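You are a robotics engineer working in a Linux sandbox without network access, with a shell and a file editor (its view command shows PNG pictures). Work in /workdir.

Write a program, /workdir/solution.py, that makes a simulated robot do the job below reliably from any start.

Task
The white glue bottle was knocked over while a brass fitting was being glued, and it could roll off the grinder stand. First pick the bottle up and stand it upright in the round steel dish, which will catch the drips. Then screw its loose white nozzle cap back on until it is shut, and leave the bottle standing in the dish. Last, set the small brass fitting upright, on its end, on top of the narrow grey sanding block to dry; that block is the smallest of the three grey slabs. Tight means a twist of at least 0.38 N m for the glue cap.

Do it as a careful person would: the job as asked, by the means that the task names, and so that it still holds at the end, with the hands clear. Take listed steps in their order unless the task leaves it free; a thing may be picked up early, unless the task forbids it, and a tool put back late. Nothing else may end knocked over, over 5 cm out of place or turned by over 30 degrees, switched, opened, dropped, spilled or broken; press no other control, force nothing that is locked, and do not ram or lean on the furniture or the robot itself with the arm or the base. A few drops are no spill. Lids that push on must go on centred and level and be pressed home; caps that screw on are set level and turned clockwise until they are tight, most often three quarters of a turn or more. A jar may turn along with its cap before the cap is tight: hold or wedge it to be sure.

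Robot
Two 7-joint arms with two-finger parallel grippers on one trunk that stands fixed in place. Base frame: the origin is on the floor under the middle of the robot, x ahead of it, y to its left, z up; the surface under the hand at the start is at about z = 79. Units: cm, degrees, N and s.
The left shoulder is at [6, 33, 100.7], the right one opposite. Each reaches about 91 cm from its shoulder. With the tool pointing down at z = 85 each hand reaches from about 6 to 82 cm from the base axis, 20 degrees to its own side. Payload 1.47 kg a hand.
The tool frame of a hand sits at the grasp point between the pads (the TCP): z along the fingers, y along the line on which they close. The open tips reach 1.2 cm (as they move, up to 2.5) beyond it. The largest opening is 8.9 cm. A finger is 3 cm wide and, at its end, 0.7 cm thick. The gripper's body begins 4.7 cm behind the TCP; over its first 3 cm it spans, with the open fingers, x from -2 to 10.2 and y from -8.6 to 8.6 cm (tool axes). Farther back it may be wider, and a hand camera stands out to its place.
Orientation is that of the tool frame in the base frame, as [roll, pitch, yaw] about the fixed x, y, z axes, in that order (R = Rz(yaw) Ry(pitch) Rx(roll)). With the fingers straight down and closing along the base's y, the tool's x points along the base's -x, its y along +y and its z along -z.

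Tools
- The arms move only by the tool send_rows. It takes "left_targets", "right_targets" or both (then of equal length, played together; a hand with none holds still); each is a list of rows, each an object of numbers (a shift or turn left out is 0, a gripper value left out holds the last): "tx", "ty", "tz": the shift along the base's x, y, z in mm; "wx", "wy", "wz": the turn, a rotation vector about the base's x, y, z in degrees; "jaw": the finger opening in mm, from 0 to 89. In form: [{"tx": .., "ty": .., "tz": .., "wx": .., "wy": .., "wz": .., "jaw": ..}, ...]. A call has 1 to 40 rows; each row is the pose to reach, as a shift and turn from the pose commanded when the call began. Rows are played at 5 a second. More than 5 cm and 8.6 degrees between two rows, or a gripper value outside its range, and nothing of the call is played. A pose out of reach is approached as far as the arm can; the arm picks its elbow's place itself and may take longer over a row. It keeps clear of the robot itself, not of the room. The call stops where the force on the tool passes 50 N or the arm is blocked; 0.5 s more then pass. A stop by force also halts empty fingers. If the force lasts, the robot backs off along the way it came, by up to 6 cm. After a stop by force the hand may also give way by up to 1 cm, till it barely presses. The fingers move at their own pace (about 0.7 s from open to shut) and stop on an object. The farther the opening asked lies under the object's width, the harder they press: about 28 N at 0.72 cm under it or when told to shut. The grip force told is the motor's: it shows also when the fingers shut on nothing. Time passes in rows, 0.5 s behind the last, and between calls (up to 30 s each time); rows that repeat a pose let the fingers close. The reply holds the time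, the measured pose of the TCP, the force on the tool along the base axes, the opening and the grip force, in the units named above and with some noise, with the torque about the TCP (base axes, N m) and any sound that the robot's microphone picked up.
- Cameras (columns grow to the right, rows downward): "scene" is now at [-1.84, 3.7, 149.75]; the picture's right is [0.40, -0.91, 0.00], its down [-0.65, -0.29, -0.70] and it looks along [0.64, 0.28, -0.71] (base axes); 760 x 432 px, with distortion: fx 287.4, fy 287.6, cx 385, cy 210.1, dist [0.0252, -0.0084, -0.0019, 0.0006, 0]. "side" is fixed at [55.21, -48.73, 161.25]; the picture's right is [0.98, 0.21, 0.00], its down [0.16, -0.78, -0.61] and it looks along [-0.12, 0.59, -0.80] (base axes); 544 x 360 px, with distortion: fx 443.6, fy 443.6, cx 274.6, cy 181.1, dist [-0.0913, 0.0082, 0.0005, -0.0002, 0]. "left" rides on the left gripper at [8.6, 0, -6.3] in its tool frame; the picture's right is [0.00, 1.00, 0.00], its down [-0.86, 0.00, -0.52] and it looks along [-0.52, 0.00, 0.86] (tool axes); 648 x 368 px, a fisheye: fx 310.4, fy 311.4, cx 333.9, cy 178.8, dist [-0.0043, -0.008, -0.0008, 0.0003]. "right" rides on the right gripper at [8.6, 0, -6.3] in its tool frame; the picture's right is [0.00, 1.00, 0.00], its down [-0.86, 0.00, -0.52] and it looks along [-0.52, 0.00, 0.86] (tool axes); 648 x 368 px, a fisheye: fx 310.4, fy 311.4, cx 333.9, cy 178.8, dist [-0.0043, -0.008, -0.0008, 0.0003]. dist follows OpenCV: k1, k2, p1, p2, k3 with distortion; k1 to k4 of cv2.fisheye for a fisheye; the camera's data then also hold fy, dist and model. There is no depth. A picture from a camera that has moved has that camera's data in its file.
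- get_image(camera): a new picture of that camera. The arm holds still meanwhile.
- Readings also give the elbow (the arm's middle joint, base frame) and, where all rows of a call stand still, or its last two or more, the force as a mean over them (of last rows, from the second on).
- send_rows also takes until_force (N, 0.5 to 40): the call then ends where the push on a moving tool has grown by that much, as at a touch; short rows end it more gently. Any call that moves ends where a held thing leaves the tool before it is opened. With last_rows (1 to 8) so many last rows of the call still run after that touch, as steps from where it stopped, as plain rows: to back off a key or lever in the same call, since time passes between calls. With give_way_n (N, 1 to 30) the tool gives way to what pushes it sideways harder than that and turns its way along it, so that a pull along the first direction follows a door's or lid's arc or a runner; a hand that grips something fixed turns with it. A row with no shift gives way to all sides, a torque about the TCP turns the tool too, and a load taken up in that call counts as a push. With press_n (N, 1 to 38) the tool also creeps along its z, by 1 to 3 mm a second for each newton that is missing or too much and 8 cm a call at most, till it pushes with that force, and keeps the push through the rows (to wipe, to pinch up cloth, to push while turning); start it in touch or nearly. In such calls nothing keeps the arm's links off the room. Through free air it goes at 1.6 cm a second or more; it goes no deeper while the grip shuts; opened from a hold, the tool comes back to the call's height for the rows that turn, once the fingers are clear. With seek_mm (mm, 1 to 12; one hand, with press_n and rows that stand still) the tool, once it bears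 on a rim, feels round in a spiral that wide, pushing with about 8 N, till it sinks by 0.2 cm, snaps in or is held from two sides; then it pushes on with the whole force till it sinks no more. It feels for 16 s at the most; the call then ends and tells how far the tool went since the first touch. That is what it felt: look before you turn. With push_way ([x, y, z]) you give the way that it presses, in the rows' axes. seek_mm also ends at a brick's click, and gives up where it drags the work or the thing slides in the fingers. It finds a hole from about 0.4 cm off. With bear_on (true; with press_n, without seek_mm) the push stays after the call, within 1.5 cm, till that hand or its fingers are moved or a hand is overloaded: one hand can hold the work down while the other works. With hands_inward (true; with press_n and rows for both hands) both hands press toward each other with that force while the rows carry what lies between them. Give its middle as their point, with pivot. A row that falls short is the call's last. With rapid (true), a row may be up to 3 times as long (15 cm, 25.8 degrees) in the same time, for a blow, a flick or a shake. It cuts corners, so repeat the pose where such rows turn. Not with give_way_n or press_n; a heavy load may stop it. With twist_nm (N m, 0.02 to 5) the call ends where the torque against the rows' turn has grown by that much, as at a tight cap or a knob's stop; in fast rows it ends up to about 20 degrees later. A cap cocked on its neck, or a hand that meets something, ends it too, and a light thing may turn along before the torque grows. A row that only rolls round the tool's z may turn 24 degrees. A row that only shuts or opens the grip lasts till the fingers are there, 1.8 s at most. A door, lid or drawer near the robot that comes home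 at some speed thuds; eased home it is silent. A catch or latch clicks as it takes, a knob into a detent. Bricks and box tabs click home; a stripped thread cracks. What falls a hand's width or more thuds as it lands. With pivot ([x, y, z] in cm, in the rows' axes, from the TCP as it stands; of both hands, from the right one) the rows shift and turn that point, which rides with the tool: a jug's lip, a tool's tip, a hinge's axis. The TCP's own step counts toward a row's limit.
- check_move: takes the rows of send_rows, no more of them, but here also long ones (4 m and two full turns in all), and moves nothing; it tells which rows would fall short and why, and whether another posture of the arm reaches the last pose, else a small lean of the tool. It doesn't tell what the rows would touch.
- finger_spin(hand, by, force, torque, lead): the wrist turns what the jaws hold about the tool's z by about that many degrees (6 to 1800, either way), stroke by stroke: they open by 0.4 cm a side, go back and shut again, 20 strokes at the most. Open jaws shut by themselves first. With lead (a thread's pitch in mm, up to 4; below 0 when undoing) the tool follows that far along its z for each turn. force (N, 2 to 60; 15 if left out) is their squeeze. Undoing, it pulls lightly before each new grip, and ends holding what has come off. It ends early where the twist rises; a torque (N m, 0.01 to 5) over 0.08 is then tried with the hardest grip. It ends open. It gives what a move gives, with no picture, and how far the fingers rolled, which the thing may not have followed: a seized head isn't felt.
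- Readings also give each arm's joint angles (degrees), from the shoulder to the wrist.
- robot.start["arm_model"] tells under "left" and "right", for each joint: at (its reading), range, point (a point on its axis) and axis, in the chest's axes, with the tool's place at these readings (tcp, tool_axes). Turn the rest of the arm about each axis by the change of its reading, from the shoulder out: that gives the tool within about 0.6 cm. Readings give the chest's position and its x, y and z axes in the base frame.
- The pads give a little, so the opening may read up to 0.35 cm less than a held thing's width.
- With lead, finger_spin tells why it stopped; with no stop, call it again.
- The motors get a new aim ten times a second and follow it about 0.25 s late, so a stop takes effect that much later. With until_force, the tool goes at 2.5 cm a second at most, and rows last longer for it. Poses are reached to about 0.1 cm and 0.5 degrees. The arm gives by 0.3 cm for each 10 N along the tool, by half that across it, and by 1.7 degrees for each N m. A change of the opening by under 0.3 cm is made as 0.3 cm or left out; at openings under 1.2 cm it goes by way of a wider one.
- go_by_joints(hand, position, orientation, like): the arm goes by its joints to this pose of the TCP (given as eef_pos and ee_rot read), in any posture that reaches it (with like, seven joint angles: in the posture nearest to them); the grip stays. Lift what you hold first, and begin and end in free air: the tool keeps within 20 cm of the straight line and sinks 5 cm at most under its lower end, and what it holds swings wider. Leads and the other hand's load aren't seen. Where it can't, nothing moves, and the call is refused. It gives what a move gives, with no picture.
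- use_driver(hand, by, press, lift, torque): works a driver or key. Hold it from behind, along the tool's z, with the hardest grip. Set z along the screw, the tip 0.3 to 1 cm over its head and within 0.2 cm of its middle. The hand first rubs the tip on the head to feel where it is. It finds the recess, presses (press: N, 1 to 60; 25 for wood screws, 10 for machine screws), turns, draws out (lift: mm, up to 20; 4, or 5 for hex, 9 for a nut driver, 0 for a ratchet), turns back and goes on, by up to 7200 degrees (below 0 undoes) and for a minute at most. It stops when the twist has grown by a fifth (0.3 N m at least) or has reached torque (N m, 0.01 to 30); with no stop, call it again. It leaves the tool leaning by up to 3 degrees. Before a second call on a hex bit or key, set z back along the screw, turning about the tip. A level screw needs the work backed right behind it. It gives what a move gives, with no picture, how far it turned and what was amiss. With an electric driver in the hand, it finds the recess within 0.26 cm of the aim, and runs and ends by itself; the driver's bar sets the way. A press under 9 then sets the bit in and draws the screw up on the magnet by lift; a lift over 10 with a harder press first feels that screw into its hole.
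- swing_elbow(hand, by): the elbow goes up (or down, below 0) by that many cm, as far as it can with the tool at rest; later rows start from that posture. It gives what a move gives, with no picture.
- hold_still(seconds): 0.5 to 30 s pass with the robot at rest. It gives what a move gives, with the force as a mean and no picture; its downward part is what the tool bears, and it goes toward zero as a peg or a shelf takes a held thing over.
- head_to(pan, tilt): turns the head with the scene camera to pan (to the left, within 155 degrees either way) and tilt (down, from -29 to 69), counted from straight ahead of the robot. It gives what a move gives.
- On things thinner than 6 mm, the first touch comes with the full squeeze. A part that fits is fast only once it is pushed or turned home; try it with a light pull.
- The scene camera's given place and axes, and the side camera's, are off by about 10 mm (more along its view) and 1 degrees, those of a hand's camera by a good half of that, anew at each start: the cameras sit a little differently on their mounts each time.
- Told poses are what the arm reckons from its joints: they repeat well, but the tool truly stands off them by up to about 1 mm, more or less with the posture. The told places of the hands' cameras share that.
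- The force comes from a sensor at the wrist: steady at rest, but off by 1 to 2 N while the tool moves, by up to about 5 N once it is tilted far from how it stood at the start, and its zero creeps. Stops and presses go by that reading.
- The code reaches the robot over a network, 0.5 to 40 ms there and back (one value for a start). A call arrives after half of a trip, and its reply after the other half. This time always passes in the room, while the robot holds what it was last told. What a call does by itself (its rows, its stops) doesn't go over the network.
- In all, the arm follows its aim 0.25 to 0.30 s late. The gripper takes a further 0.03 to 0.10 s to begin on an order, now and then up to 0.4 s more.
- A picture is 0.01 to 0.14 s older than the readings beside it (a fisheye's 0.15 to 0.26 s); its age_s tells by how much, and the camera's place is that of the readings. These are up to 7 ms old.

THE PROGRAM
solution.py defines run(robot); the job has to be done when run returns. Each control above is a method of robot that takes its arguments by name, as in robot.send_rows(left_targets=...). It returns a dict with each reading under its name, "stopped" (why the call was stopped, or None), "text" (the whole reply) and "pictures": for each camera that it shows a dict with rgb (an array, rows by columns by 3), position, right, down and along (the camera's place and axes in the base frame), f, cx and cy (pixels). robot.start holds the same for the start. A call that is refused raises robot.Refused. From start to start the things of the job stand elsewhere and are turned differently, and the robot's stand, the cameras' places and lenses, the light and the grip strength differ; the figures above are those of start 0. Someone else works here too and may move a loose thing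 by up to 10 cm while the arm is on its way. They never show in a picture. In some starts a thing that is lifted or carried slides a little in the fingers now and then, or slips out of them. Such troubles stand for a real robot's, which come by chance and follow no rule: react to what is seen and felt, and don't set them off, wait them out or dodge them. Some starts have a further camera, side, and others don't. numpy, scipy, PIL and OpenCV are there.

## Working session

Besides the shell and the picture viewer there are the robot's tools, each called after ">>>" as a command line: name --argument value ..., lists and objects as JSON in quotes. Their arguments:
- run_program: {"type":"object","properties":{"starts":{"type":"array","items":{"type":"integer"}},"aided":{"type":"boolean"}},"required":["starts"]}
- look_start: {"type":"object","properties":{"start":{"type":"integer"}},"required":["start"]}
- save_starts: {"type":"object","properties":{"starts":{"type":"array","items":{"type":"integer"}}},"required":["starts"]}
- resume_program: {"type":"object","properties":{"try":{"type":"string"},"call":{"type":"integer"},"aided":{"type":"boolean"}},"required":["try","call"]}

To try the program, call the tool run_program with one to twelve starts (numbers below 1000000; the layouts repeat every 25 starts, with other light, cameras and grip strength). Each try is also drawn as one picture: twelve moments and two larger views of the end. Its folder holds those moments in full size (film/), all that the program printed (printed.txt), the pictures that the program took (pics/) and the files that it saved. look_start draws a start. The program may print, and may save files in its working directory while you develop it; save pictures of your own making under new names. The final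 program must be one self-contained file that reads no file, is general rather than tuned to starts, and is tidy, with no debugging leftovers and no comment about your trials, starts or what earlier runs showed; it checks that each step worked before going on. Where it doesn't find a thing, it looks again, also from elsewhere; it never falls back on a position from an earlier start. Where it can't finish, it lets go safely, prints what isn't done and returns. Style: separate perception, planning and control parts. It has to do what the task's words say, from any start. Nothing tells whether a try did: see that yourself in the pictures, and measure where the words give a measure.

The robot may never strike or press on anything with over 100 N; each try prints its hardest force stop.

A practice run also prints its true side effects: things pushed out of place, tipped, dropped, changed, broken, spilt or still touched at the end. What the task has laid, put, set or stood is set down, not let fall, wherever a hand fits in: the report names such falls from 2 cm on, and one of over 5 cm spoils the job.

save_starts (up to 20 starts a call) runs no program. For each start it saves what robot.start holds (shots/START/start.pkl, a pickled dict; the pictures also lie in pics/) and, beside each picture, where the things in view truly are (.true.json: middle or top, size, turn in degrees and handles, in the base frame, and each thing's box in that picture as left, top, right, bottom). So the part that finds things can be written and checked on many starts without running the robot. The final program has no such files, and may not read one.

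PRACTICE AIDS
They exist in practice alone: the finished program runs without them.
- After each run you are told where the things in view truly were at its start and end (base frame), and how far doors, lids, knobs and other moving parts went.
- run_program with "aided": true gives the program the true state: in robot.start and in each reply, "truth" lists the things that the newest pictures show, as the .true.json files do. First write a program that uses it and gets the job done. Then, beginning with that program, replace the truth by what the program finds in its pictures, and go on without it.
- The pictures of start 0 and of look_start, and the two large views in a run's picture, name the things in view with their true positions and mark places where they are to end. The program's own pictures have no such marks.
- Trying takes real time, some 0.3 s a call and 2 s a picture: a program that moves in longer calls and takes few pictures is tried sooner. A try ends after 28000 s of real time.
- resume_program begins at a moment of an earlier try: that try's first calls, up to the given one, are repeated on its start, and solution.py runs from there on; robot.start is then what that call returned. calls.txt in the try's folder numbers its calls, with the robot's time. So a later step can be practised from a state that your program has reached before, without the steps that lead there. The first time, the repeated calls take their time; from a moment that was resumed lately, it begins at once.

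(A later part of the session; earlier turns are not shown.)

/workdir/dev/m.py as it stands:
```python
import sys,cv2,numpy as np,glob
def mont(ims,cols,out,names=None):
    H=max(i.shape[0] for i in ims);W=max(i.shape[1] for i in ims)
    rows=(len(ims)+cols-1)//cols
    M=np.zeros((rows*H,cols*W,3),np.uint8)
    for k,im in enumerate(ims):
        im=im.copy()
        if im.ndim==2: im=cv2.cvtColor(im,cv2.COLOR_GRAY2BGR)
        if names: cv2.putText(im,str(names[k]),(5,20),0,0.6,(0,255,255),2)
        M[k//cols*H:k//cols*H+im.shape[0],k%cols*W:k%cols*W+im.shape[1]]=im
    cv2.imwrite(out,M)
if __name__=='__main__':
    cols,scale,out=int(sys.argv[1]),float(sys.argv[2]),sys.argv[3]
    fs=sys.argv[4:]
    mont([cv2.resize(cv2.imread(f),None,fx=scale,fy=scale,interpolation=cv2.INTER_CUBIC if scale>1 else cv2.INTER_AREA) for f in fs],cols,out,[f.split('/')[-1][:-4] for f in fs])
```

>>> run_program --starts '[383279,502884,197169,399375]'

```text
start 383279: the program ran to its end; ended at 413 s after 259 calls; force stops 0; side effects: none; picture: runs/049_start383279/film.png
truly, at the start (base frame, cm): wood glue bottle middle [44.3, 15.1, 82.6], turned -90.0 degrees; steel parts dish middle [55.4, -4.6, 81.1], turned -76.0 degrees; brass fitting middle [55.0, 11.0, 80.6], turned -90.0 degrees; grey sanding block middle [78.2, 6.6, 84.0], turned -145.0 degrees; tool rest middle [58.6, -13.5, 88.0], slid to 0.0 (shut 0.0, open 2.2); tool rest clamp knob middle [57.7, -17.1, 87.1], turned to 180.0 degrees (shut 0.0, open 180.0); eye shield middle [67.0, -13.4, 106.1], turned to 0.0 degrees (shut 100.0, open 0.0); glue cap middle [45.0, -5.0, 81.1], turned -90.0 degrees; belt roller middle [42.9, -35.3, 87.9], turned to 0.0 degrees (shut 0.0, open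 360.0); grinding wheel middle [69.2, -13.7, 89.7], turned to 0.0 degrees (shut 0.0, open 360.0); grinder switch middle [60.7, -24.5, 82.1], turned to -14.0 degrees (shut -14.0, open 14.0); fittings box middle [65.2, 21.6, 89.0], turned -57.0 degrees; clear fittings pack middle [71.1, 21.1, 86.8], turned -57.0 degrees; concrete paver middle [62.4, 38.7, 81.5], turned -57.0 degrees; grey lapping stone middle [68.5, 42.7, 85.5], turned -31.0 degrees; orange rag middle [82.4, -5.2, 83.1], its own corners [[73.6, -0.3, 79.5], [72.3, -9.6, 79.2], [93.5, -13.3, 80.3], [92.2, 7.5, 81.0]], 49% lying open
truly, at the end (base frame, cm): wood glue bottle middle [56.0, -4.5, 88.7], turned 140.0 degrees; steel parts dish middle [55.4, -4.6, 81.1], turned -76.0 degrees; brass fitting middle [78.2, 6.4, 87.6], turned -129.0 degrees; grey sanding block middle [78.2, 6.6, 84.0], turned -145.0 degrees; belt roller middle [42.9, -35.3, 87.9], turned to 0.0 degrees (shut 0.0, open 360.0); quench pot middle [47.0, -55.0, 83.5], turned -90.0 degrees
truly, parts that move: tool rest slides from 0 (shut) to 22 (open) mm: 0 at the start, 0 to 0 on the way, 0 at the end; tool rest clamp knob turns from 0 (shut) to 180 (open) degrees: 180 at the start, 180 to 180 on the way, 180 at the end; eye shield turns from 100 (shut) to 0 (open) degrees: 0 at the start, 0 to 0 on the way, 0 at the end; belt roller turns from 0 (shut) to 360 (open) degrees: 0 at the start, 0 to 0 on the way, 0 at the end; grinding wheel turns from 0 (shut) to 360 (open) degrees: 0 at the start, 0 to 0 on the way, 0 at the end; grinder switch turns from -14 (shut) to 14 (open) degrees: -14 at the start, -14 to -14 on the way, -14 at the end
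done: stand the glue bottle in the dish
cap tightened to 0.55 N m
done: screw the cap on
done: stand the brass fitting on the block

start 502884: the program ran to its end; ended at 352 s after 226 calls; force stops 0; side effects: none; picture: runs/049_start502884/film.png
truly, at the start (base frame, cm): wood glue bottle middle [34.3, 15.1, 82.6], turned -90.0 degrees; steel parts dish middle [46.4, -4.3, 81.1], turned 87.0 degrees; brass fitting middle [45.0, 11.0, 80.6], turned -90.0 degrees; grey sanding block middle [68.2, 6.6, 84.0], turned -145.0 degrees; eye shield middle [57.0, -13.4, 106.1], turned to 0.0 degrees (shut 100.0, open 0.0); tool rest middle [48.6, -13.5, 88.0], slid to 0.0 (shut 0.0, open 2.2); tool rest clamp knob middle [47.7, -17.1, 87.1], turned to 180.0 degrees (shut 0.0, open 180.0); grinding wheel middle [59.2, -13.7, 89.7], turned to 0.0 degrees (shut 0.0, open 360.0); fittings box middle [55.2, 21.6, 89.0], turned -57.0 degrees; glue cap middle [35.0, -5.0, 81.1], turned -90.0 degrees; grinder switch middle [50.7, -24.5, 82.1], turned to -14.0 degrees (shut -14.0, open 14.0); clear fittings pack middle [61.1, 21.1, 86.8], turned -57.0 degrees; belt roller middle [32.9, -35.3, 87.9], turned to 0.0 degrees (shut 0.0, open 360.0); concrete paver middle [52.4, 38.7, 81.5], turned -57.0 degrees; orange rag middle [72.4, -5.2, 83.1], its own corners [[63.6, -0.3, 79.5], [62.3, -9.6, 79.2], [83.5, -13.3, 80.3], [82.2, 7.5, 81.0]], 49% lying open; grey lapping stone middle [58.5, 42.7, 85.5], turned -31.0 degrees
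truly, at the end (base frame, cm): wood glue bottle middle [46.4, -4.2, 88.7], turned 153.0 degrees; steel parts dish middle [46.4, -4.3, 81.1], turned 87.0 degrees; brass fitting middle [68.2, 6.3, 87.6], turned -79.0 degrees; grey sanding block middle [68.2, 6.6, 84.0], turned -145.0 degrees; belt roller middle [32.9, -35.3, 87.9], turned to 0.0 degrees (shut 0.0, open 360.0); quench pot middle [37.0, -55.0, 83.5], turned -90.0 degrees; tool rest clamp knob middle [47.7, -17.1, 87.1], turned to 180.0 degrees (shut 0.0, open 180.0); eye shield middle [57.0, -13.4, 106.1], turned to 0.0 degrees (shut 100.0, open 0.0); tool rest middle [48.6, -13.5, 88.0], slid to 0.0 (shut 0.0, open 2.2); concrete paver middle [52.4, 38.7, 81.5], turned -57.0 degrees; grinder switch middle [50.7, -24.5, 82.1], turned to -14.0 degrees (shut -14.0, open 14.0); glue cap middle [46.4, -4.2, 99.2], turned 161.0 degrees; fittings box middle [55.2, 21.6, 89.0], turned -57.0 degrees; rusty steel wedge middle [46.5, 69.0, 90.7], turned -12.0 degrees
truly, parts that move: eye shield turns from 100 (shut) to 0 (open) degrees: 0 at the start, 0 to 0 on the way, 0 at the end; tool rest slides from 0 (shut) to 22 (open) mm: 0 at the start, 0 to 0 on the way, 0 at the end; tool rest clamp knob turns from 0 (shut) to 180 (open) degrees: 180 at the start, 180 to 180 on the way, 180 at the end; grinding wheel turns from 0 (shut) to 360 (open) degrees: 0 at the start, 0 to 0 on the way, 0 at the end; grinder switch turns from -14 (shut) to 14 (open) degrees: -14 at the start, -14 to -14 on the way, -14 at the end; belt roller turns from 0 (shut) to 360 (open) degrees: 0 at the start, 0 to 0 on the way, 0 at the end
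done: stand the glue bottle in the dish
cap tightened to 0.54 N m
done: screw the cap on
done: stand the brass fitting on the block

start 197169: the program ran to its end; ended at 305 s after 196 calls; force stops 0; side effects: none; picture: runs/049_start197169/film.png
truly, at the start (base frame, cm): wood glue bottle middle [39.3, 5.1, 82.6], turned -90.0 degrees; steel parts dish middle [39.5, -28.7, 81.1], turned 72.0 degrees; brass fitting middle [50.0, 1.0, 80.6], turned -90.0 degrees; grey sanding block middle [73.1, -3.4, 84.0], turned -145.0 degrees; eye shield middle [62.0, -23.4, 106.1], turned to 0.0 degrees (shut 100.0, open 0.0); tool rest middle [53.6, -23.5, 88.0], slid to 0.0 (shut 0.0, open 2.2); tool rest clamp knob middle [52.7, -27.1, 87.1], turned to 180.0 degrees (shut 0.0, open 180.0); glue cap middle [40.0, -15.0, 81.1], turned -90.0 degrees; belt roller middle [37.9, -45.3, 87.9], turned to 0.0 degrees (shut 0.0, open 360.0); grinding wheel middle [64.2, -23.7, 89.7], turned to 0.0 degrees (shut 0.0, open 360.0); grinder switch middle [55.7, -34.5, 82.1], turned to -14.0 degrees (shut -14.0, open 14.0); fittings box middle [60.2, 11.6, 89.0], turned -57.0 degrees; clear fittings pack middle [66.1, 11.1, 86.8], turned -57.0 degrees; concrete paver middle [57.4, 28.7, 81.5], turned -57.0 degrees; grey lapping stone middle [63.5, 32.7, 85.5], turned -31.0 degrees; orange rag middle [77.4, -15.2, 83.1], its own corners [[68.6, -10.3, 79.5], [67.3, -19.6, 79.2], [88.5, -23.3, 80.3], [87.2, -2.5, 81.0]], 49% lying open
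truly, at the end (base frame, cm): wood glue bottle middle [39.2, -28.7, 88.7], turned 69.0 degrees; steel parts dish middle [39.5, -28.7, 81.1], turned 72.0 degrees; brass fitting middle [70.3, -5.1, 87.6], turned -138.0 degrees; grey sanding block middle [73.2, -3.4, 84.0], turned -145.0 degrees; glue cap middle [39.2, -28.7, 99.2], turned -93.0 degrees; belt roller middle [37.9, -45.3, 87.9], turned to 0.0 degrees (shut 0.0, open 360.0); tool rest clamp knob middle [52.7, -27.1, 87.1], turned to 180.0 degrees (shut 0.0, open 180.0); tool rest middle [53.6, -23.5, 88.0], slid to 0.0 (shut 0.0, open 2.2); rusty steel wedge middle [51.5, 59.0, 90.7], turned -12.0 degrees; eye shield middle [62.0, -23.4, 106.1], turned to 0.0 degrees (shut 100.0, open 0.0); grinder switch middle [55.7, -34.5, 82.1], turned to -14.0 degrees (shut -14.0, open 14.0); quench pot middle [42.0, -65.0, 83.5], turned -90.0 degrees
truly, parts that move: eye shield turns from 100 (shut) to 0 (open) degrees: 0 at the start, 0 to 0 on the way, 0 at the end; tool rest slides from 0 (shut) to 22 (open) mm: 0 at the start, 0 to 0 on the way, 0 at the end; tool rest clamp knob turns from 0 (shut) to 180 (open) degrees: 180 at the start, 180 to 180 on the way, 180 at the end; belt roller turns from 0 (shut) to 360 (open) degrees: 0 at the start, 0 to 0 on the way, 0 at the end; grinding wheel turns from 0 (shut) to 360 (open) degrees: 0 at the start, 0 to 0 on the way, 0 at the end; grinder switch turns from -14 (shut) to 14 (open) degrees: -14 at the start, -14 to -14 on the way, -14 at the end
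done: stand the glue bottle in the dish
cap tightened to 0.51 N m
done: screw the cap on
done: stand the brass fitting on the block

start 399375: the program ran to its end; ended at 337 s after 214 calls; force stops 0; side effects: none; picture: runs/049_start399375/film.png
truly, at the start (base frame, cm): wood glue bottle middle [39.3, 10.1, 82.6], turned -90.0 degrees; steel parts dish middle [52.9, -10.7, 81.1], turned -174.0 degrees; brass fitting middle [50.0, 6.0, 80.6], turned -90.0 degrees; grey sanding block middle [73.2, 1.6, 84.0], turned -145.0 degrees; eye shield middle [62.0, -18.4, 106.1], turned to 0.0 degrees (shut 100.0, open 0.0); tool rest middle [53.6, -18.5, 88.0], slid to 0.0 (shut 0.0, open 2.2); fittings box middle [60.2, 16.6, 89.0], turned -57.0 degrees; tool rest clamp knob middle [52.7, -22.1, 87.1], turned to 180.0 degrees (shut 0.0, open 180.0); glue cap middle [40.0, -10.0, 81.1], turned -90.0 degrees; grinding wheel middle [64.2, -18.7, 89.7], turned to 0.0 degrees (shut 0.0, open 360.0); clear fittings pack middle [66.1, 16.1, 86.8], turned -57.0 degrees; belt roller middle [37.9, -40.3, 87.9], turned to 0.0 degrees (shut 0.0, open 360.0); concrete paver middle [57.4, 33.7, 81.5], turned -57.0 degrees; grinder switch middle [55.7, -29.5, 82.1], turned to -14.0 degrees (shut -14.0, open 14.0); grey lapping stone middle [63.5, 37.7, 85.5], turned -31.0 degrees
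truly, at the end (base frame, cm): wood glue bottle middle [53.1, -10.6, 88.7], turned 142.0 degrees; steel parts dish middle [52.9, -10.7, 81.1], turned -174.0 degrees; brass fitting middle [72.7, 1.3, 87.6], turned -104.0 degrees; grey sanding block middle [73.2, 1.6, 84.0], turned -145.0 degrees; belt roller middle [37.9, -40.3, 87.9], turned to 0.0 degrees (shut 0.0, open 360.0); tool rest clamp knob middle [52.7, -22.1, 87.1], turned to 180.0 degrees (shut 0.0, open 180.0); quench pot middle [42.0, -60.0, 83.5], turned -90.0 degrees; glue cap middle [53.1, -10.6, 99.2], turned -19.0 degrees; tool rest middle [53.6, -18.5, 88.0], slid to 0.0 (shut 0.0, open 2.2); eye shield middle [62.0, -18.4, 106.1], turned to 0.0 degrees (shut 100.0, open 0.0); rusty steel wedge middle [51.5, 64.0, 90.7], turned -12.0 degrees
truly, parts that move: eye shield turns from 100 (shut) to 0 (open) degrees: 0 at the start, 0 to 0 on the way, 0 at the end; tool rest slides from 0 (shut) to 22 (open) mm: 0 at the start, 0 to 0 on the way, 0 at the end; tool rest clamp knob turns from 0 (shut) to 180 (open) degrees: 180 at the start, 180 to 180 on the way, 180 at the end; grinding wheel turns from 0 (shut) to 360 (open) degrees: 0 at the start, 0 to 0 on the way, 0 at the end; belt roller turns from 0 (shut) to 360 (open) degrees: 0 at the start, 0 to 0 on the way, 0 at the end; grinder switch turns from -14 (shut) to 14 (open) degrees: -14 at the start, -14 to -14 on the way, -14 at the end
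done: stand the glue bottle in the dish
cap tightened to 0.52 N m
done: screw the cap on
done: stand the brass fitting on the block
```

```bash
cd /workdir; f=$(ls runs/049_start383279/pics/*.png | tail -18); echo $f | xargs -n1 basename | tr '\n' ' '; python3 dev/m.py 6 0.36 dev/o.png $f
```

```text
142_right.png 146_right.png 161_left.png 166_left.png 170_right.png 210_right.png 212_right.png 223_left.png 228_left.png 231_left.png 239_left.png 243_left.png 253_left.png 263_left.png 267_left.png 272_left.png 282_left.png 290_left.png 
```

View /workdir/dev/o.png

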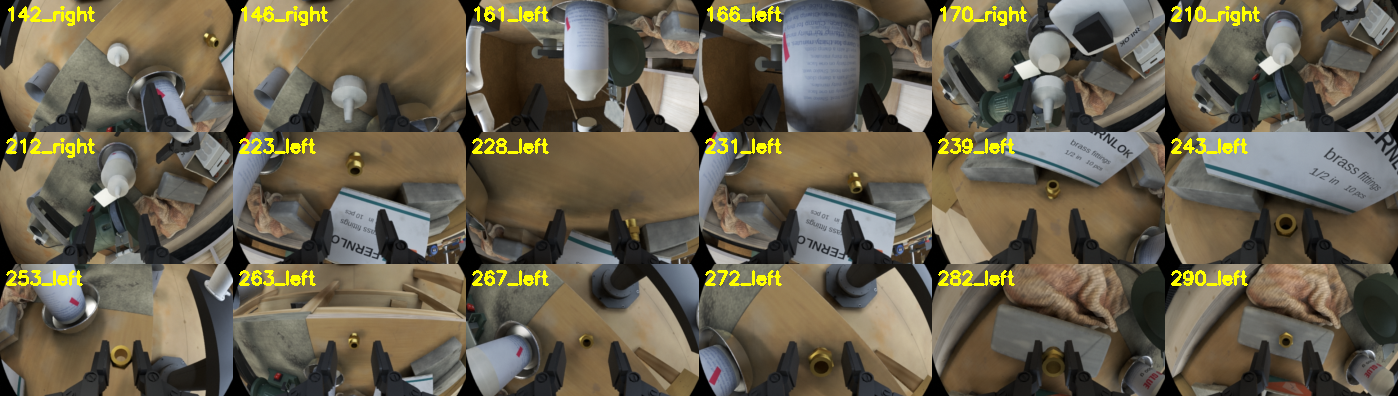

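>>> run_program --starts '[105820,974944,592307,816406]'

```text
start 105820: the program ran to its end; ended at 331 s after 216 calls; force stops 0; side effects: none; picture: runs/050_start105820/film.png
truly, at the start (base frame, cm): wood glue bottle middle [44.3, 10.1, 82.6], turned -90.0 degrees; steel parts dish middle [57.1, -9.4, 81.1], turned -84.0 degrees; brass fitting middle [55.0, 6.0, 80.6], turned -90.0 degrees; grey sanding block middle [78.2, 1.6, 84.0], turned -145.0 degrees; eye shield middle [67.0, -18.4, 106.1], turned to 0.0 degrees (shut 100.0, open 0.0); tool rest middle [58.6, -18.5, 88.0], slid to 0.0 (shut 0.0, open 2.2); glue cap middle [45.0, -10.0, 81.1], turned -90.0 degrees; tool rest clamp knob middle [57.7, -22.1, 87.1], turned to 180.0 degrees (shut 0.0, open 180.0); fittings box middle [65.2, 16.6, 89.0], turned -57.0 degrees; belt roller middle [42.9, -40.3, 87.9], turned to 0.0 degrees (shut 0.0, open 360.0); concrete paver middle [62.4, 33.7, 81.5], turned -57.0 degrees; grinding wheel middle [69.2, -18.7, 89.7], turned to 0.0 degrees (shut 0.0, open 360.0); clear fittings pack middle [71.1, 16.1, 86.8], turned -57.0 degrees; grey lapping stone middle [68.5, 37.7, 85.5], turned -31.0 degrees; grinder switch middle [60.7, -29.5, 82.1], turned to -14.0 degrees (shut -14.0, open 14.0)
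truly, at the end (base frame, cm): wood glue bottle middle [57.0, -9.1, 88.7], turned 140.0 degrees; steel parts dish middle [57.1, -9.4, 81.1], turned -84.0 degrees; brass fitting middle [74.7, -0.4, 87.6], turned -127.0 degrees; grey sanding block middle [78.2, 1.6, 84.0], turned -145.0 degrees; belt roller middle [42.9, -40.3, 87.9], turned to 0.0 degrees (shut 0.0, open 360.0); quench pot middle [47.0, -60.0, 83.5], turned -90.0 degrees
truly, parts that move: eye shield turns from 100 (shut) to 0 (open) degrees: 0 at the start, 0 to 0 on the way, 0 at the end; tool rest slides from 0 (shut) to 22 (open) mm: 0 at the start, 0 to 0 on the way, 0 at the end; tool rest clamp knob turns from 0 (shut) to 180 (open) degrees: 180 at the start, 180 to 180 on the way, 180 at the end; belt roller turns from 0 (shut) to 360 (open) degrees: 0 at the start, 0 to 0 on the way, 0 at the end; grinding wheel turns from 0 (shut) to 360 (open) degrees: 0 at the start, 0 to 0 on the way, 0 at the end; grinder switch turns from -14 (shut) to 14 (open) degrees: -14 at the start, -14 to -14 on the way, -14 at the end
done: stand the glue bottle in the dish
cap tightened to 0.51 N m
done: screw the cap on
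done: stand the brass fitting on the block

start 974944: the program ran to its end; ended at 309 s after 201 calls; force stops 0; side effects: none; picture: runs/050_start974944/film.png
truly, at the start (base frame, cm): wood glue bottle middle [39.3, 5.1, 82.6], turned -90.0 degrees; steel parts dish middle [39.5, -28.7, 81.1], turned 72.0 degrees; brass fitting middle [50.0, 1.0, 80.6], turned -90.0 degrees; grey sanding block middle [73.1, -3.4, 84.0], turned -145.0 degrees; eye shield middle [62.0, -23.4, 106.1], turned to 0.0 degrees (shut 100.0, open 0.0); tool rest middle [53.6, -23.5, 88.0], slid to 0.0 (shut 0.0, open 2.2); tool rest clamp knob middle [52.7, -27.1, 87.1], turned to 180.0 degrees (shut 0.0, open 180.0); fittings box middle [60.2, 11.6, 89.0], turned -57.0 degrees; glue cap middle [40.0, -15.0, 81.1], turned -90.0 degrees; belt roller middle [37.9, -45.3, 87.9], turned to 0.0 degrees (shut 0.0, open 360.0); grinding wheel middle [64.2, -23.7, 89.7], turned to 0.0 degrees (shut 0.0, open 360.0); clear fittings pack middle [66.1, 11.1, 86.8], turned -57.0 degrees; concrete paver middle [57.4, 28.7, 81.5], turned -57.0 degrees; grinder switch middle [55.7, -34.5, 82.1], turned to -14.0 degrees (shut -14.0, open 14.0); grey lapping stone middle [63.5, 32.7, 85.5], turned -31.0 degrees
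truly, at the end (base frame, cm): wood glue bottle middle [39.4, -28.7, 88.7], turned 69.0 degrees; steel parts dish middle [39.5, -28.7, 81.1], turned 72.0 degrees; brass fitting middle [73.1, -3.3, 87.6], turned -125.0 degrees; grey sanding block middle [73.2, -3.4, 84.0], turned -145.0 degrees; glue cap middle [39.4, -28.7, 99.2], turned -94.0 degrees; belt roller middle [37.9, -45.3, 87.9], turned to 0.0 degrees (shut 0.0, open 360.0); tool rest clamp knob middle [52.7, -27.1, 87.1], turned to 180.0 degrees (shut 0.0, open 180.0); tool rest middle [53.6, -23.5, 88.0], slid to 0.0 (shut 0.0, open 2.2); rusty steel wedge middle [51.5, 59.0, 90.7], turned -12.0 degrees; eye shield middle [62.0, -23.4, 106.1], turned to 0.0 degrees (shut 100.0, open 0.0); grinder switch middle [55.7, -34.5, 82.1], turned to -14.0 degrees (shut -14.0, open 14.0); quench pot middle [42.0, -65.0, 83.5], turned -90.0 degrees
truly, parts that move: eye shield turns from 100 (shut) to 0 (open) degrees: 0 at the start, 0 to 0 on the way, 0 at the end; tool rest slides from 0 (shut) to 22 (open) mm: 0 at the start, 0 to 0 on the way, 0 at the end; tool rest clamp knob turns from 0 (shut) to 180 (open) degrees: 180 at the start, 180 to 180 on the way, 180 at the end; belt roller turns from 0 (shut) to 360 (open) degrees: 0 at the start, 0 to 0 on the way, 0 at the end; grinding wheel turns from 0 (shut) to 360 (open) degrees: 0 at the start, 0 to 0 on the way, 0 at the end; grinder switch turns from -14 (shut) to 14 (open) degrees: -14 at the start, -14 to -14 on the way, -14 at the end
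done: stand the glue bottle in the dish
cap tightened to 0.54 N m
done: screw the cap on
done: stand the brass fitting on the block

start 592307: the program ran to its end; ended at 337 s after 220 calls; force stops 0; side effects: none; picture: runs/050_start592307/film.png
truly, at the start (base frame, cm): wood glue bottle middle [39.3, 15.1, 82.6], turned -90.0 degrees; steel parts dish middle [52.9, -2.9, 81.1], turned -78.0 degrees; brass fitting middle [50.0, 11.0, 80.6], turned -90.0 degrees; grey sanding block middle [73.2, 6.6, 84.0], turned -145.0 degrees; eye shield middle [62.0, -13.4, 106.1], turned to 0.0 degrees (shut 100.0, open 0.0); tool rest middle [53.6, -13.5, 88.0], slid to 0.0 (shut 0.0, open 2.2); tool rest clamp knob middle [52.7, -17.1, 87.1], turned to 180.0 degrees (shut 0.0, open 180.0); glue cap middle [40.0, -5.0, 81.1], turned -90.0 degrees; belt roller middle [37.9, -35.3, 87.9], turned to 0.0 degrees (shut 0.0, open 360.0); fittings box middle [60.2, 21.6, 89.0], turned -57.0 degrees; grinding wheel middle [64.2, -13.7, 89.7], turned to 0.0 degrees (shut 0.0, open 360.0); grinder switch middle [55.7, -24.5, 82.1], turned to -14.0 degrees (shut -14.0, open 14.0); concrete paver middle [57.4, 38.7, 81.5], turned -57.0 degrees; clear fittings pack middle [66.1, 21.1, 86.8], turned -57.0 degrees; grey lapping stone middle [63.5, 42.7, 85.5], turned -31.0 degrees
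truly, at the end (base frame, cm): wood glue bottle middle [52.9, -2.5, 88.7], turned 141.0 degrees; steel parts dish middle [52.9, -2.9, 81.1], turned -78.0 degrees; brass fitting middle [72.8, 6.3, 87.6], turned -103.0 degrees; grey sanding block middle [73.2, 6.6, 84.0], turned -145.0 degrees; belt roller middle [37.9, -35.3, 87.9], turned to 0.0 degrees (shut 0.0, open 360.0); quench pot middle [42.0, -55.0, 83.5], turned -90.0 degrees; tool rest clamp knob middle [52.7, -17.1, 87.1], turned to 180.0 degrees (shut 0.0, open 180.0)
truly, parts that move: eye shield turns from 100 (shut) to 0 (open) degrees: 0 at the start, 0 to 0 on the way, 0 at the end; tool rest slides from 0 (shut) to 22 (open) mm: 0 at the start, 0 to 0 on the way, 0 at the end; tool rest clamp knob turns from 0 (shut) to 180 (open) degrees: 180 at the start, 180 to 180 on the way, 180 at the end; belt roller turns from 0 (shut) to 360 (open) degrees: 0 at the start, 0 to 0 on the way, 0 at the end; grinding wheel turns from 0 (shut) to 360 (open) degrees: 0 at the start, 0 to 0 on the way, 0 at the end; grinder switch turns from -14 (shut) to 14 (open) degrees: -14 at the start, -14 to -14 on the way, -14 at the end
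done: stand the glue bottle in the dish
cap tightened to 0.51 N m
done: screw the cap on
done: stand the brass fitting on the block

start 816406: the program ran to its end; ended at 350 s after 223 calls; force stops 0; side effects: none; picture: runs/050_start816406/film.png
truly, at the start (base frame, cm): wood glue bottle middle [39.3, 10.1, 82.6], turned -90.0 degrees; steel parts dish middle [52.2, -9.6, 81.1], turned -178.0 degrees; brass fitting middle [50.0, 6.0, 80.6], turned -90.0 degrees; grey sanding block middle [73.2, 1.6, 84.0], turned -145.0 degrees; eye shield middle [62.0, -18.4, 106.1], turned to 0.0 degrees (shut 100.0, open 0.0); tool rest middle [53.6, -18.5, 88.0], slid to 0.0 (shut 0.0, open 2.2); tool rest clamp knob middle [52.7, -22.1, 87.1], turned to 180.0 degrees (shut 0.0, open 180.0); fittings box middle [60.2, 16.6, 89.0], turned -57.0 degrees; grinding wheel middle [64.2, -18.7, 89.7], turned to 0.0 degrees (shut 0.0, open 360.0); glue cap middle [40.0, -10.0, 81.1], turned -90.0 degrees; belt roller middle [37.9, -40.3, 87.9], turned to 0.0 degrees (shut 0.0, open 360.0); grinder switch middle [55.7, -29.5, 82.1], turned to -14.0 degrees (shut -14.0, open 14.0); concrete paver middle [57.4, 33.7, 81.5], turned -57.0 degrees; clear fittings pack middle [66.1, 16.1, 86.8], turned -57.0 degrees; grey lapping stone middle [63.5, 37.7, 85.5], turned -31.0 degrees; orange rag middle [77.4, -10.2, 83.1], its own corners [[68.6, -5.3, 79.5], [67.3, -14.6, 79.2], [88.5, -18.3, 80.3], [87.2, 2.5, 81.0]], 49% lying open
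truly, at the end (base frame, cm): wood glue bottle middle [51.8, -9.6, 88.7], turned 142.0 degrees; steel parts dish middle [52.2, -9.6, 81.1], turned -178.0 degrees; brass fitting middle [72.6, 1.3, 87.6], turned -103.0 degrees; grey sanding block middle [73.2, 1.6, 84.0], turned -145.0 degrees; belt roller middle [37.9, -40.3, 87.9], turned to 0.0 degrees (shut 0.0, open 360.0); tool rest clamp knob middle [52.7, -22.1, 87.1], turned to 180.0 degrees (shut 0.0, open 180.0); quench pot middle [42.0, -60.0, 83.5], turned -90.0 degrees; glue cap middle [51.8, -9.6, 99.2], turned 57.0 degrees; tool rest middle [53.6, -18.5, 88.0], slid to 0.0 (shut 0.0, open 2.2); eye shield middle [62.0, -18.4, 106.1], turned to 0.0 degrees (shut 100.0, open 0.0); rusty steel wedge middle [51.5, 64.0, 90.7], turned -12.0 degrees
truly, parts that move: eye shield turns from 100 (shut) to 0 (open) degrees: 0 at the start, 0 to 0 on the way, 0 at the end; tool rest slides from 0 (shut) to 22 (open) mm: 0 at the start, 0 to 0 on the way, 0 at the end; tool rest clamp knob turns from 0 (shut) to 180 (open) degrees: 180 at the start, 180 to 180 on the way, 180 at the end; grinding wheel turns from 0 (shut) to 360 (open) degrees: 0 at the start, 0 to 0 on the way, 0 at the end; belt roller turns from 0 (shut) to 360 (open) degrees: 0 at the start, 0 to 0 on the way, 0 at the end; grinder switch turns from -14 (shut) to 14 (open) degrees: -14 at the start, -14 to -14 on the way, -14 at the end
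done: stand the glue bottle in the dish
cap tightened to 0.51 N m
done: screw the cap on
done: stand the brass fitting on the block
```

```bash
cd /workdir; a=$(ls runs/050_start105820/pics/*.png | tail -5 | sed -n '1p;5p'); b=$(ls runs/050_start592307/pics/*.png | tail -5| sed -n '1p;5p'); python3 dev/m.py 4 0.5 dev/o.png $a $b; sed -n 1,120p solution.py
```

```text
"""Stand the glue bottle in the dish, screw its cap on, and set the brass fitting on the sanding block.

The file has five parts: models, perception, planning, control, and the job that joins them.
Lengths are in cm, angles in degrees, forces in N, and places in the robot's base frame.
"""
import itertools
from contextlib import suppress
from copy import copy
from dataclasses import dataclass, replace
from functools import lru_cache

import cv2
import numpy as np
from scipy import ndimage
from scipy.optimize import least_squares
from scipy.spatial.distance import cdist
from scipy.spatial.transform import Rotation

# ======================================================================================
# Models: geometry, the things of the job, and the robot
# ======================================================================================

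X, Y, Z = np.eye(3)
TOOL_DOWN = np.diag([-1.0, 1.0, -1.0])
SIDE = {"left": 1, "right": -1}
OTHER = {"left": "right", "right": "left"}
TABLE_Z = 79.0
FULL_OPENING = 8.9


class Setback(Exception):
    """A step did not work; the job looks again and tries anew."""


class NoWay(Setback):
    """There is no clear way for an arm to where it should go."""


class NoGrip(Setback):
    """No hand can get at a thing, as it lies, in the way that is needed."""


def length(vectors):
    return np.linalg.norm(vectors, axis=-1)


def unit(vectors):
    return vectors / (length(vectors)[..., None] + 1e-12)


def rotation(rotvec):
    return cv2.Rodrigues(np.radians(np.asarray(rotvec, float)))[0]


def rotation_vector(matrix):
    return Rotation.from_matrix(matrix).as_rotvec(degrees=True)


def angle_between(a, b):
    return np.degrees(np.arctan2(length(np.cross(a, b)), a @ b))


def swing(a, b):
    """The smallest rotation vector that takes direction a to direction b."""
    axis = np.cross(a, b)
    return (unit(axis) if length(axis) > 1e-9 else X) * angle_between(a, b)


def wrapped(angle):
    return (angle + 180) % 360 - 180


def heading(yaw):
    return rotation(yaw * Z) @ X


def bearing(vector):
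    return np.degrees(np.arctan2(vector[1], vector[0]))


def tool_axes(yaw, lean=0.0):
    """Fingers down, camera on the side opposite to `yaw`; `lean` swings the fingertips toward `yaw`."""
    return rotation(yaw * Z) @ rotation(-lean * Y) @ TOOL_DOWN


class Pose:
    """A place `p` with axes `R`. Calling it maps points from its own frame to the outer one."""

    def __init__(self, p, R=np.eye(3)):
        self.p = np.array(p, float)
        self.R = R

    def __call__(self, points):
        return self.p + np.asarray(points, float) @ self.R.T

    def __matmul__(self, other):
        return Pose(self(other.p), self.R @ other.R)

    @property
    def axis(self):
        return self.R[:, 2]

    @property
    def tilt(self):
        return angle_between(self.axis, Z)

    def inverse(self):
        return Pose(-self.p @ self.R, self.R.T)

    def shifted(self, shift):
        return Pose(self.p + shift, self.R)

    def backed(self, distance):
        return self.shifted(-distance * self.axis)

    def turned(self, rotvec, about):
        turn = rotation(rotvec)
        return Pose(about + turn @ (self.p - about), turn @ self.R)
```

View /workdir/dev/o.png

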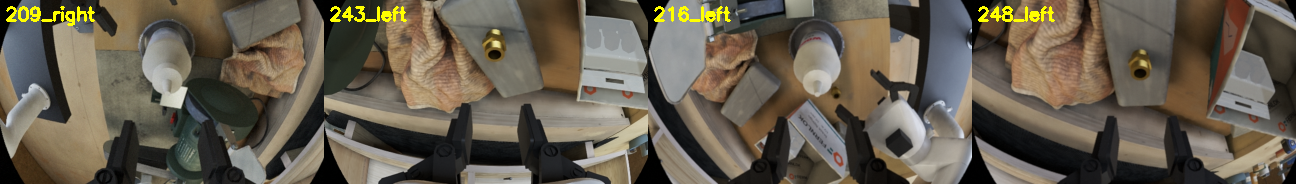

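>>> run_program --starts '[617342,633327,230104,46903]'

```text
start 617342: the program ran to its end; ended at 348 s after 222 calls; force stops 0; side effects: none; picture: runs/051_start617342/film.png
truly, at the start (base frame, cm): wood glue bottle middle [39.3, 10.1, 82.6], turned -90.0 degrees; steel parts dish middle [50.0, -5.7, 81.1], turned -11.0 degrees; brass fitting middle [50.0, 6.0, 80.6], turned -90.0 degrees; grey sanding block middle [73.2, 1.6, 84.0], turned -145.0 degrees; eye shield middle [62.0, -18.4, 106.1], turned to 0.0 degrees (shut 100.0, open 0.0); tool rest middle [53.6, -18.5, 88.0], slid to 0.0 (shut 0.0, open 2.2); tool rest clamp knob middle [52.7, -22.1, 87.1], turned to 180.0 degrees (shut 0.0, open 180.0); grinding wheel middle [64.2, -18.7, 89.7], turned to 0.0 degrees (shut 0.0, open 360.0); glue cap middle [40.0, -10.0, 81.1], turned -90.0 degrees; belt roller middle [37.9, -40.3, 87.9], turned to 0.0 degrees (shut 0.0, open 360.0); grinder switch middle [55.7, -29.5, 82.1], turned to -14.0 degrees (shut -14.0, open 14.0); fittings box middle [60.2, 16.6, 89.0], turned -57.0 degrees; concrete paver middle [57.4, 33.7, 81.5], turned -57.0 degrees; clear fittings pack middle [66.1, 16.1, 86.8], turned -57.0 degrees; grey lapping stone middle [63.5, 37.7, 85.5], turned -31.0 degrees; orange rag middle [77.4, -10.2, 83.1], its own corners [[68.6, -5.3, 79.5], [67.3, -14.6, 79.2], [88.5, -18.3, 80.3], [87.2, 2.5, 81.0]], 49% lying open
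truly, at the end (base frame, cm): wood glue bottle middle [49.3, -5.7, 88.7], turned 165.0 degrees; steel parts dish middle [50.0, -5.7, 81.1], turned -11.0 degrees; brass fitting middle [70.3, -0.2, 87.6], turned -55.0 degrees; grey sanding block middle [73.2, 1.6, 84.0], turned -145.0 degrees; belt roller middle [37.9, -40.3, 87.9], turned to 0.0 degrees (shut 0.0, open 360.0); tool rest clamp knob middle [52.7, -22.1, 87.1], turned to 180.0 degrees (shut 0.0, open 180.0); quench pot middle [42.0, -60.0, 83.5], turned -90.0 degrees; tool rest middle [53.6, -18.5, 88.0], slid to 0.0 (shut 0.0, open 2.2); glue cap middle [49.3, -5.7, 99.2], turned 12.0 degrees; eye shield middle [62.0, -18.4, 106.1], turned to 0.0 degrees (shut 100.0, open 0.0); rusty steel wedge middle [51.5, 64.0, 90.7], turned -12.0 degrees
truly, parts that move: eye shield turns from 100 (shut) to 0 (open) degrees: 0 at the start, 0 to 0 on the way, 0 at the end; tool rest slides from 0 (shut) to 22 (open) mm: 0 at the start, 0 to 0 on the way, 0 at the end; tool rest clamp knob turns from 0 (shut) to 180 (open) degrees: 180 at the start, 180 to 180 on the way, 180 at the end; grinding wheel turns from 0 (shut) to 360 (open) degrees: 0 at the start, 0 to 0 on the way, 0 at the end; belt roller turns from 0 (shut) to 360 (open) degrees: 0 at the start, 0 to 0 on the way, 0 at the end; grinder switch turns from -14 (shut) to 14 (open) degrees: -14 at the start, -14 to -14 on the way, -14 at the end
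done: stand the glue bottle in the dish
cap tightened to 0.51 N m
done: screw the cap on
done: stand the brass fitting on the block

start 633327: the program ran to its end; ended at 351 s after 227 calls; force stops 0; side effects: none; picture: runs/051_start633327/film.png
truly, at the start (base frame, cm): wood glue bottle middle [44.3, 10.1, 82.6], turned -90.0 degrees; steel parts dish middle [60.3, -6.7, 81.1], turned 90.0 degrees; brass fitting middle [55.0, 6.0, 80.6], turned -90.0 degrees; grey sanding block middle [78.2, 1.6, 84.0], turned -145.0 degrees; tool rest middle [58.6, -18.5, 88.0], slid to 0.0 (shut 0.0, open 2.2); eye shield middle [67.0, -18.4, 106.1], turned to 0.0 degrees (shut 100.0, open 0.0); tool rest clamp knob middle [57.7, -22.1, 87.1], turned to 180.0 degrees (shut 0.0, open 180.0); glue cap middle [45.0, -10.0, 81.1], turned -90.0 degrees; grinding wheel middle [69.2, -18.7, 89.7], turned to 0.0 degrees (shut 0.0, open 360.0); grinder switch middle [60.7, -29.5, 82.1], turned to -14.0 degrees (shut -14.0, open 14.0); fittings box middle [65.2, 16.6, 89.0], turned -57.0 degrees; belt roller middle [42.9, -40.3, 87.9], turned to 0.0 degrees (shut 0.0, open 360.0); concrete paver middle [62.4, 33.7, 81.5], turned -57.0 degrees; clear fittings pack middle [71.1, 16.1, 86.8], turned -57.0 degrees; grey lapping stone middle [68.5, 37.7, 85.5], turned -31.0 degrees; wide pine packer middle [78.2, 1.8, 80.5], turned -145.0 degrees
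truly, at the end (base frame, cm): wood glue bottle middle [60.2, -6.6, 88.7], turned 153.0 degrees; steel parts dish middle [60.3, -6.7, 81.1], turned 90.0 degrees; brass fitting middle [78.2, 1.2, 87.6], turned -89.0 degrees; grey sanding block middle [78.2, 1.6, 84.0], turned -145.0 degrees; belt roller middle [42.9, -40.3, 87.9], turned to 0.0 degrees (shut 0.0, open 360.0); quench pot middle [47.0, -60.0, 83.5], turned -90.0 degrees
truly, parts that move: tool rest slides from 0 (shut) to 22 (open) mm: 0 at the start, 0 to 0 on the way, 0 at the end; eye shield turns from 100 (shut) to 0 (open) degrees: 0 at the start, 0 to 0 on the way, 0 at the end; tool rest clamp knob turns from 0 (shut) to 180 (open) degrees: 180 at the start, 180 to 180 on the way, 180 at the end; grinding wheel turns from 0 (shut) to 360 (open) degrees: 0 at the start, 0 to 0 on the way, 0 at the end; grinder switch turns from -14 (shut) to 14 (open) degrees: -14 at the start, -14 to -14 on the way, -14 at the end; belt roller turns from 0 (shut) to 360 (open) degrees: 0 at the start, 0 to 0 on the way, 0 at the end
done: stand the glue bottle in the dish
cap tightened to 0.51 N m
done: screw the cap on
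done: stand the brass fitting on the block

start 230104: the program ran to its end; ended at 385 s after 240 calls; force stops 0; side effects: none; picture: runs/051_start230104/film.png
truly, at the start (base frame, cm): wood glue bottle middle [44.3, 15.1, 82.6], turned -90.0 degrees; steel parts dish middle [55.4, -4.6, 81.1], turned -76.0 degrees; brass fitting middle [55.0, 11.0, 80.6], turned -90.0 degrees; grey sanding block middle [78.2, 6.6, 84.0], turned -145.0 degrees; eye shield middle [67.0, -13.4, 106.1], turned to 0.0 degrees (shut 100.0, open 0.0); tool rest middle [58.6, -13.5, 88.0], slid to 0.0 (shut 0.0, open 2.2); tool rest clamp knob middle [57.7, -17.1, 87.1], turned to 180.0 degrees (shut 0.0, open 180.0); glue cap middle [45.0, -5.0, 81.1], turned -90.0 degrees; belt roller middle [42.9, -35.3, 87.9], turned to 0.0 degrees (shut 0.0, open 360.0); grinding wheel middle [69.2, -13.7, 89.7], turned to 0.0 degrees (shut 0.0, open 360.0); grinder switch middle [60.7, -24.5, 82.1], turned to -14.0 degrees (shut -14.0, open 14.0); fittings box middle [65.2, 21.6, 89.0], turned -57.0 degrees
truly, at the end (base frame, cm): wood glue bottle middle [55.6, -4.4, 88.7], turned 141.0 degrees; steel parts dish middle [55.4, -4.6, 81.1], turned -76.0 degrees; brass fitting middle [75.8, 4.8, 87.6], turned 152.0 degrees; grey sanding block middle [78.2, 6.6, 84.0], turned -145.0 degrees; belt roller middle [42.9, -35.3, 87.9], turned to 0.0 degrees (shut 0.0, open 360.0); quench pot middle [47.0, -55.0, 83.5], turned -90.0 degrees
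truly, parts that move: eye shield turns from 100 (shut) to 0 (open) degrees: 0 at the start, 0 to 0 on the way, 0 at the end; tool rest slides from 0 (shut) to 22 (open) mm: 0 at the start, 0 to 0 on the way, 0 at the end; tool rest clamp knob turns from 0 (shut) to 180 (open) degrees: 180 at the start, 180 to 180 on the way, 180 at the end; belt roller turns from 0 (shut) to 360 (open) degrees: 0 at the start, 0 to 0 on the way, 0 at the end; grinding wheel turns from 0 (shut) to 360 (open) degrees: 0 at the start, 0 to 0 on the way, 0 at the end; grinder switch turns from -14 (shut) to 14 (open) degrees: -14 at the start, -14 to -14 on the way, -14 at the end
done: stand the glue bottle in the dish
cap tightened to 0.58 N m
done: screw the cap on
done: stand the brass fitting on the block

start 46903: the program ran to its end; ended at 347 s after 222 calls; force stops 0; side effects: none; picture: runs/051_start46903/film.png
truly, at the start (base frame, cm): wood glue bottle middle [34.3, 15.1, 82.6], turned -90.0 degrees; steel parts dish middle [46.8, -6.0, 81.1], turned -14.0 degrees; brass fitting middle [45.0, 11.0, 80.6], turned -90.0 degrees; grey sanding block middle [68.1, 6.7, 84.0], turned -145.0 degrees; eye shield middle [57.0, -13.4, 106.1], turned to 0.0 degrees (shut 100.0, open 0.0); tool rest middle [48.6, -13.5, 88.0], slid to 0.0 (shut 0.0, open 2.2); tool rest clamp knob middle [47.7, -17.1, 87.1], turned to 180.0 degrees (shut 0.0, open 180.0); fittings box middle [55.2, 21.6, 89.0], turned -57.0 degrees; grinding wheel middle [59.2, -13.7, 89.7], turned to 0.0 degrees (shut 0.0, open 360.0); glue cap middle [35.0, -5.0, 81.1], turned -90.0 degrees; belt roller middle [32.9, -35.3, 87.9], turned to 0.0 degrees (shut 0.0, open 360.0);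 grinder switch middle [50.7, -24.5, 82.1], turned to -14.0 degrees (shut -14.0, open 14.0); clear fittings pack middle [61.1, 21.1, 86.8], turned -57.0 degrees; concrete paver middle [52.4, 38.7, 81.5], turned -57.0 degrees; grey lapping stone middle [58.5, 42.7, 85.5], turned -31.0 degrees
truly, at the end (base frame, cm): wood glue bottle middle [46.9, -6.0, 88.7], turned 129.0 degrees; steel parts dish middle [46.8, -6.0, 81.1], turned -14.0 degrees; brass fitting middle [67.8, 6.3, 87.6], turned -92.0 degrees; grey sanding block middle [68.2, 6.6, 84.0], turned -145.0 degrees; belt roller middle [32.9, -35.3, 87.9], turned to 0.0 degrees (shut 0.0, open 360.0); quench pot middle [37.0, -55.0, 83.5], turned -90.0 degrees; tool rest clamp knob middle [47.7, -17.1, 87.1], turned to 180.0 degrees (shut 0.0, open 180.0); glue cap middle [46.9, -6.0, 99.2], turned 71.0 degrees; eye shield middle [57.0, -13.4, 106.1], turned to 0.0 degrees (shut 100.0, open 0.0); tool rest middle [48.6, -13.5, 88.0], slid to 0.0 (shut 0.0, open 2.2); concrete paver middle [52.4, 38.7, 81.5], turned -57.0 degrees; grinder switch middle [50.7, -24.5, 82.1], turned to -14.0 degrees (shut -14.0, open 14.0); fittings box middle [55.2, 21.6, 89.0], turned -57.0 degrees
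truly, parts that move: eye shield turns from 100 (shut) to 0 (open) degrees: 0 at the start, 0 to 0 on the way, 0 at the end; tool rest slides from 0 (shut) to 22 (open) mm: 0 at the start, 0 to 0 on the way, 0 at the end; tool rest clamp knob turns from 0 (shut) to 180 (open) degrees: 180 at the start, 180 to 180 on the way, 180 at the end; grinding wheel turns from 0 (shut) to 360 (open) degrees: 0 at the start, 0 to 0 on the way, 0 at the end; belt roller turns from 0 (shut) to 360 (open) degrees: 0 at the start, 0 to 0 on the way, 0 at the end; grinder switch turns from -14 (shut) to 14 (open) degrees: -14 at the start, -14 to -14 on the way, -14 at the end
done: stand the glue bottle in the dish
cap tightened to 0.51 N m
done: screw the cap on
done: stand the brass fitting on the block
```

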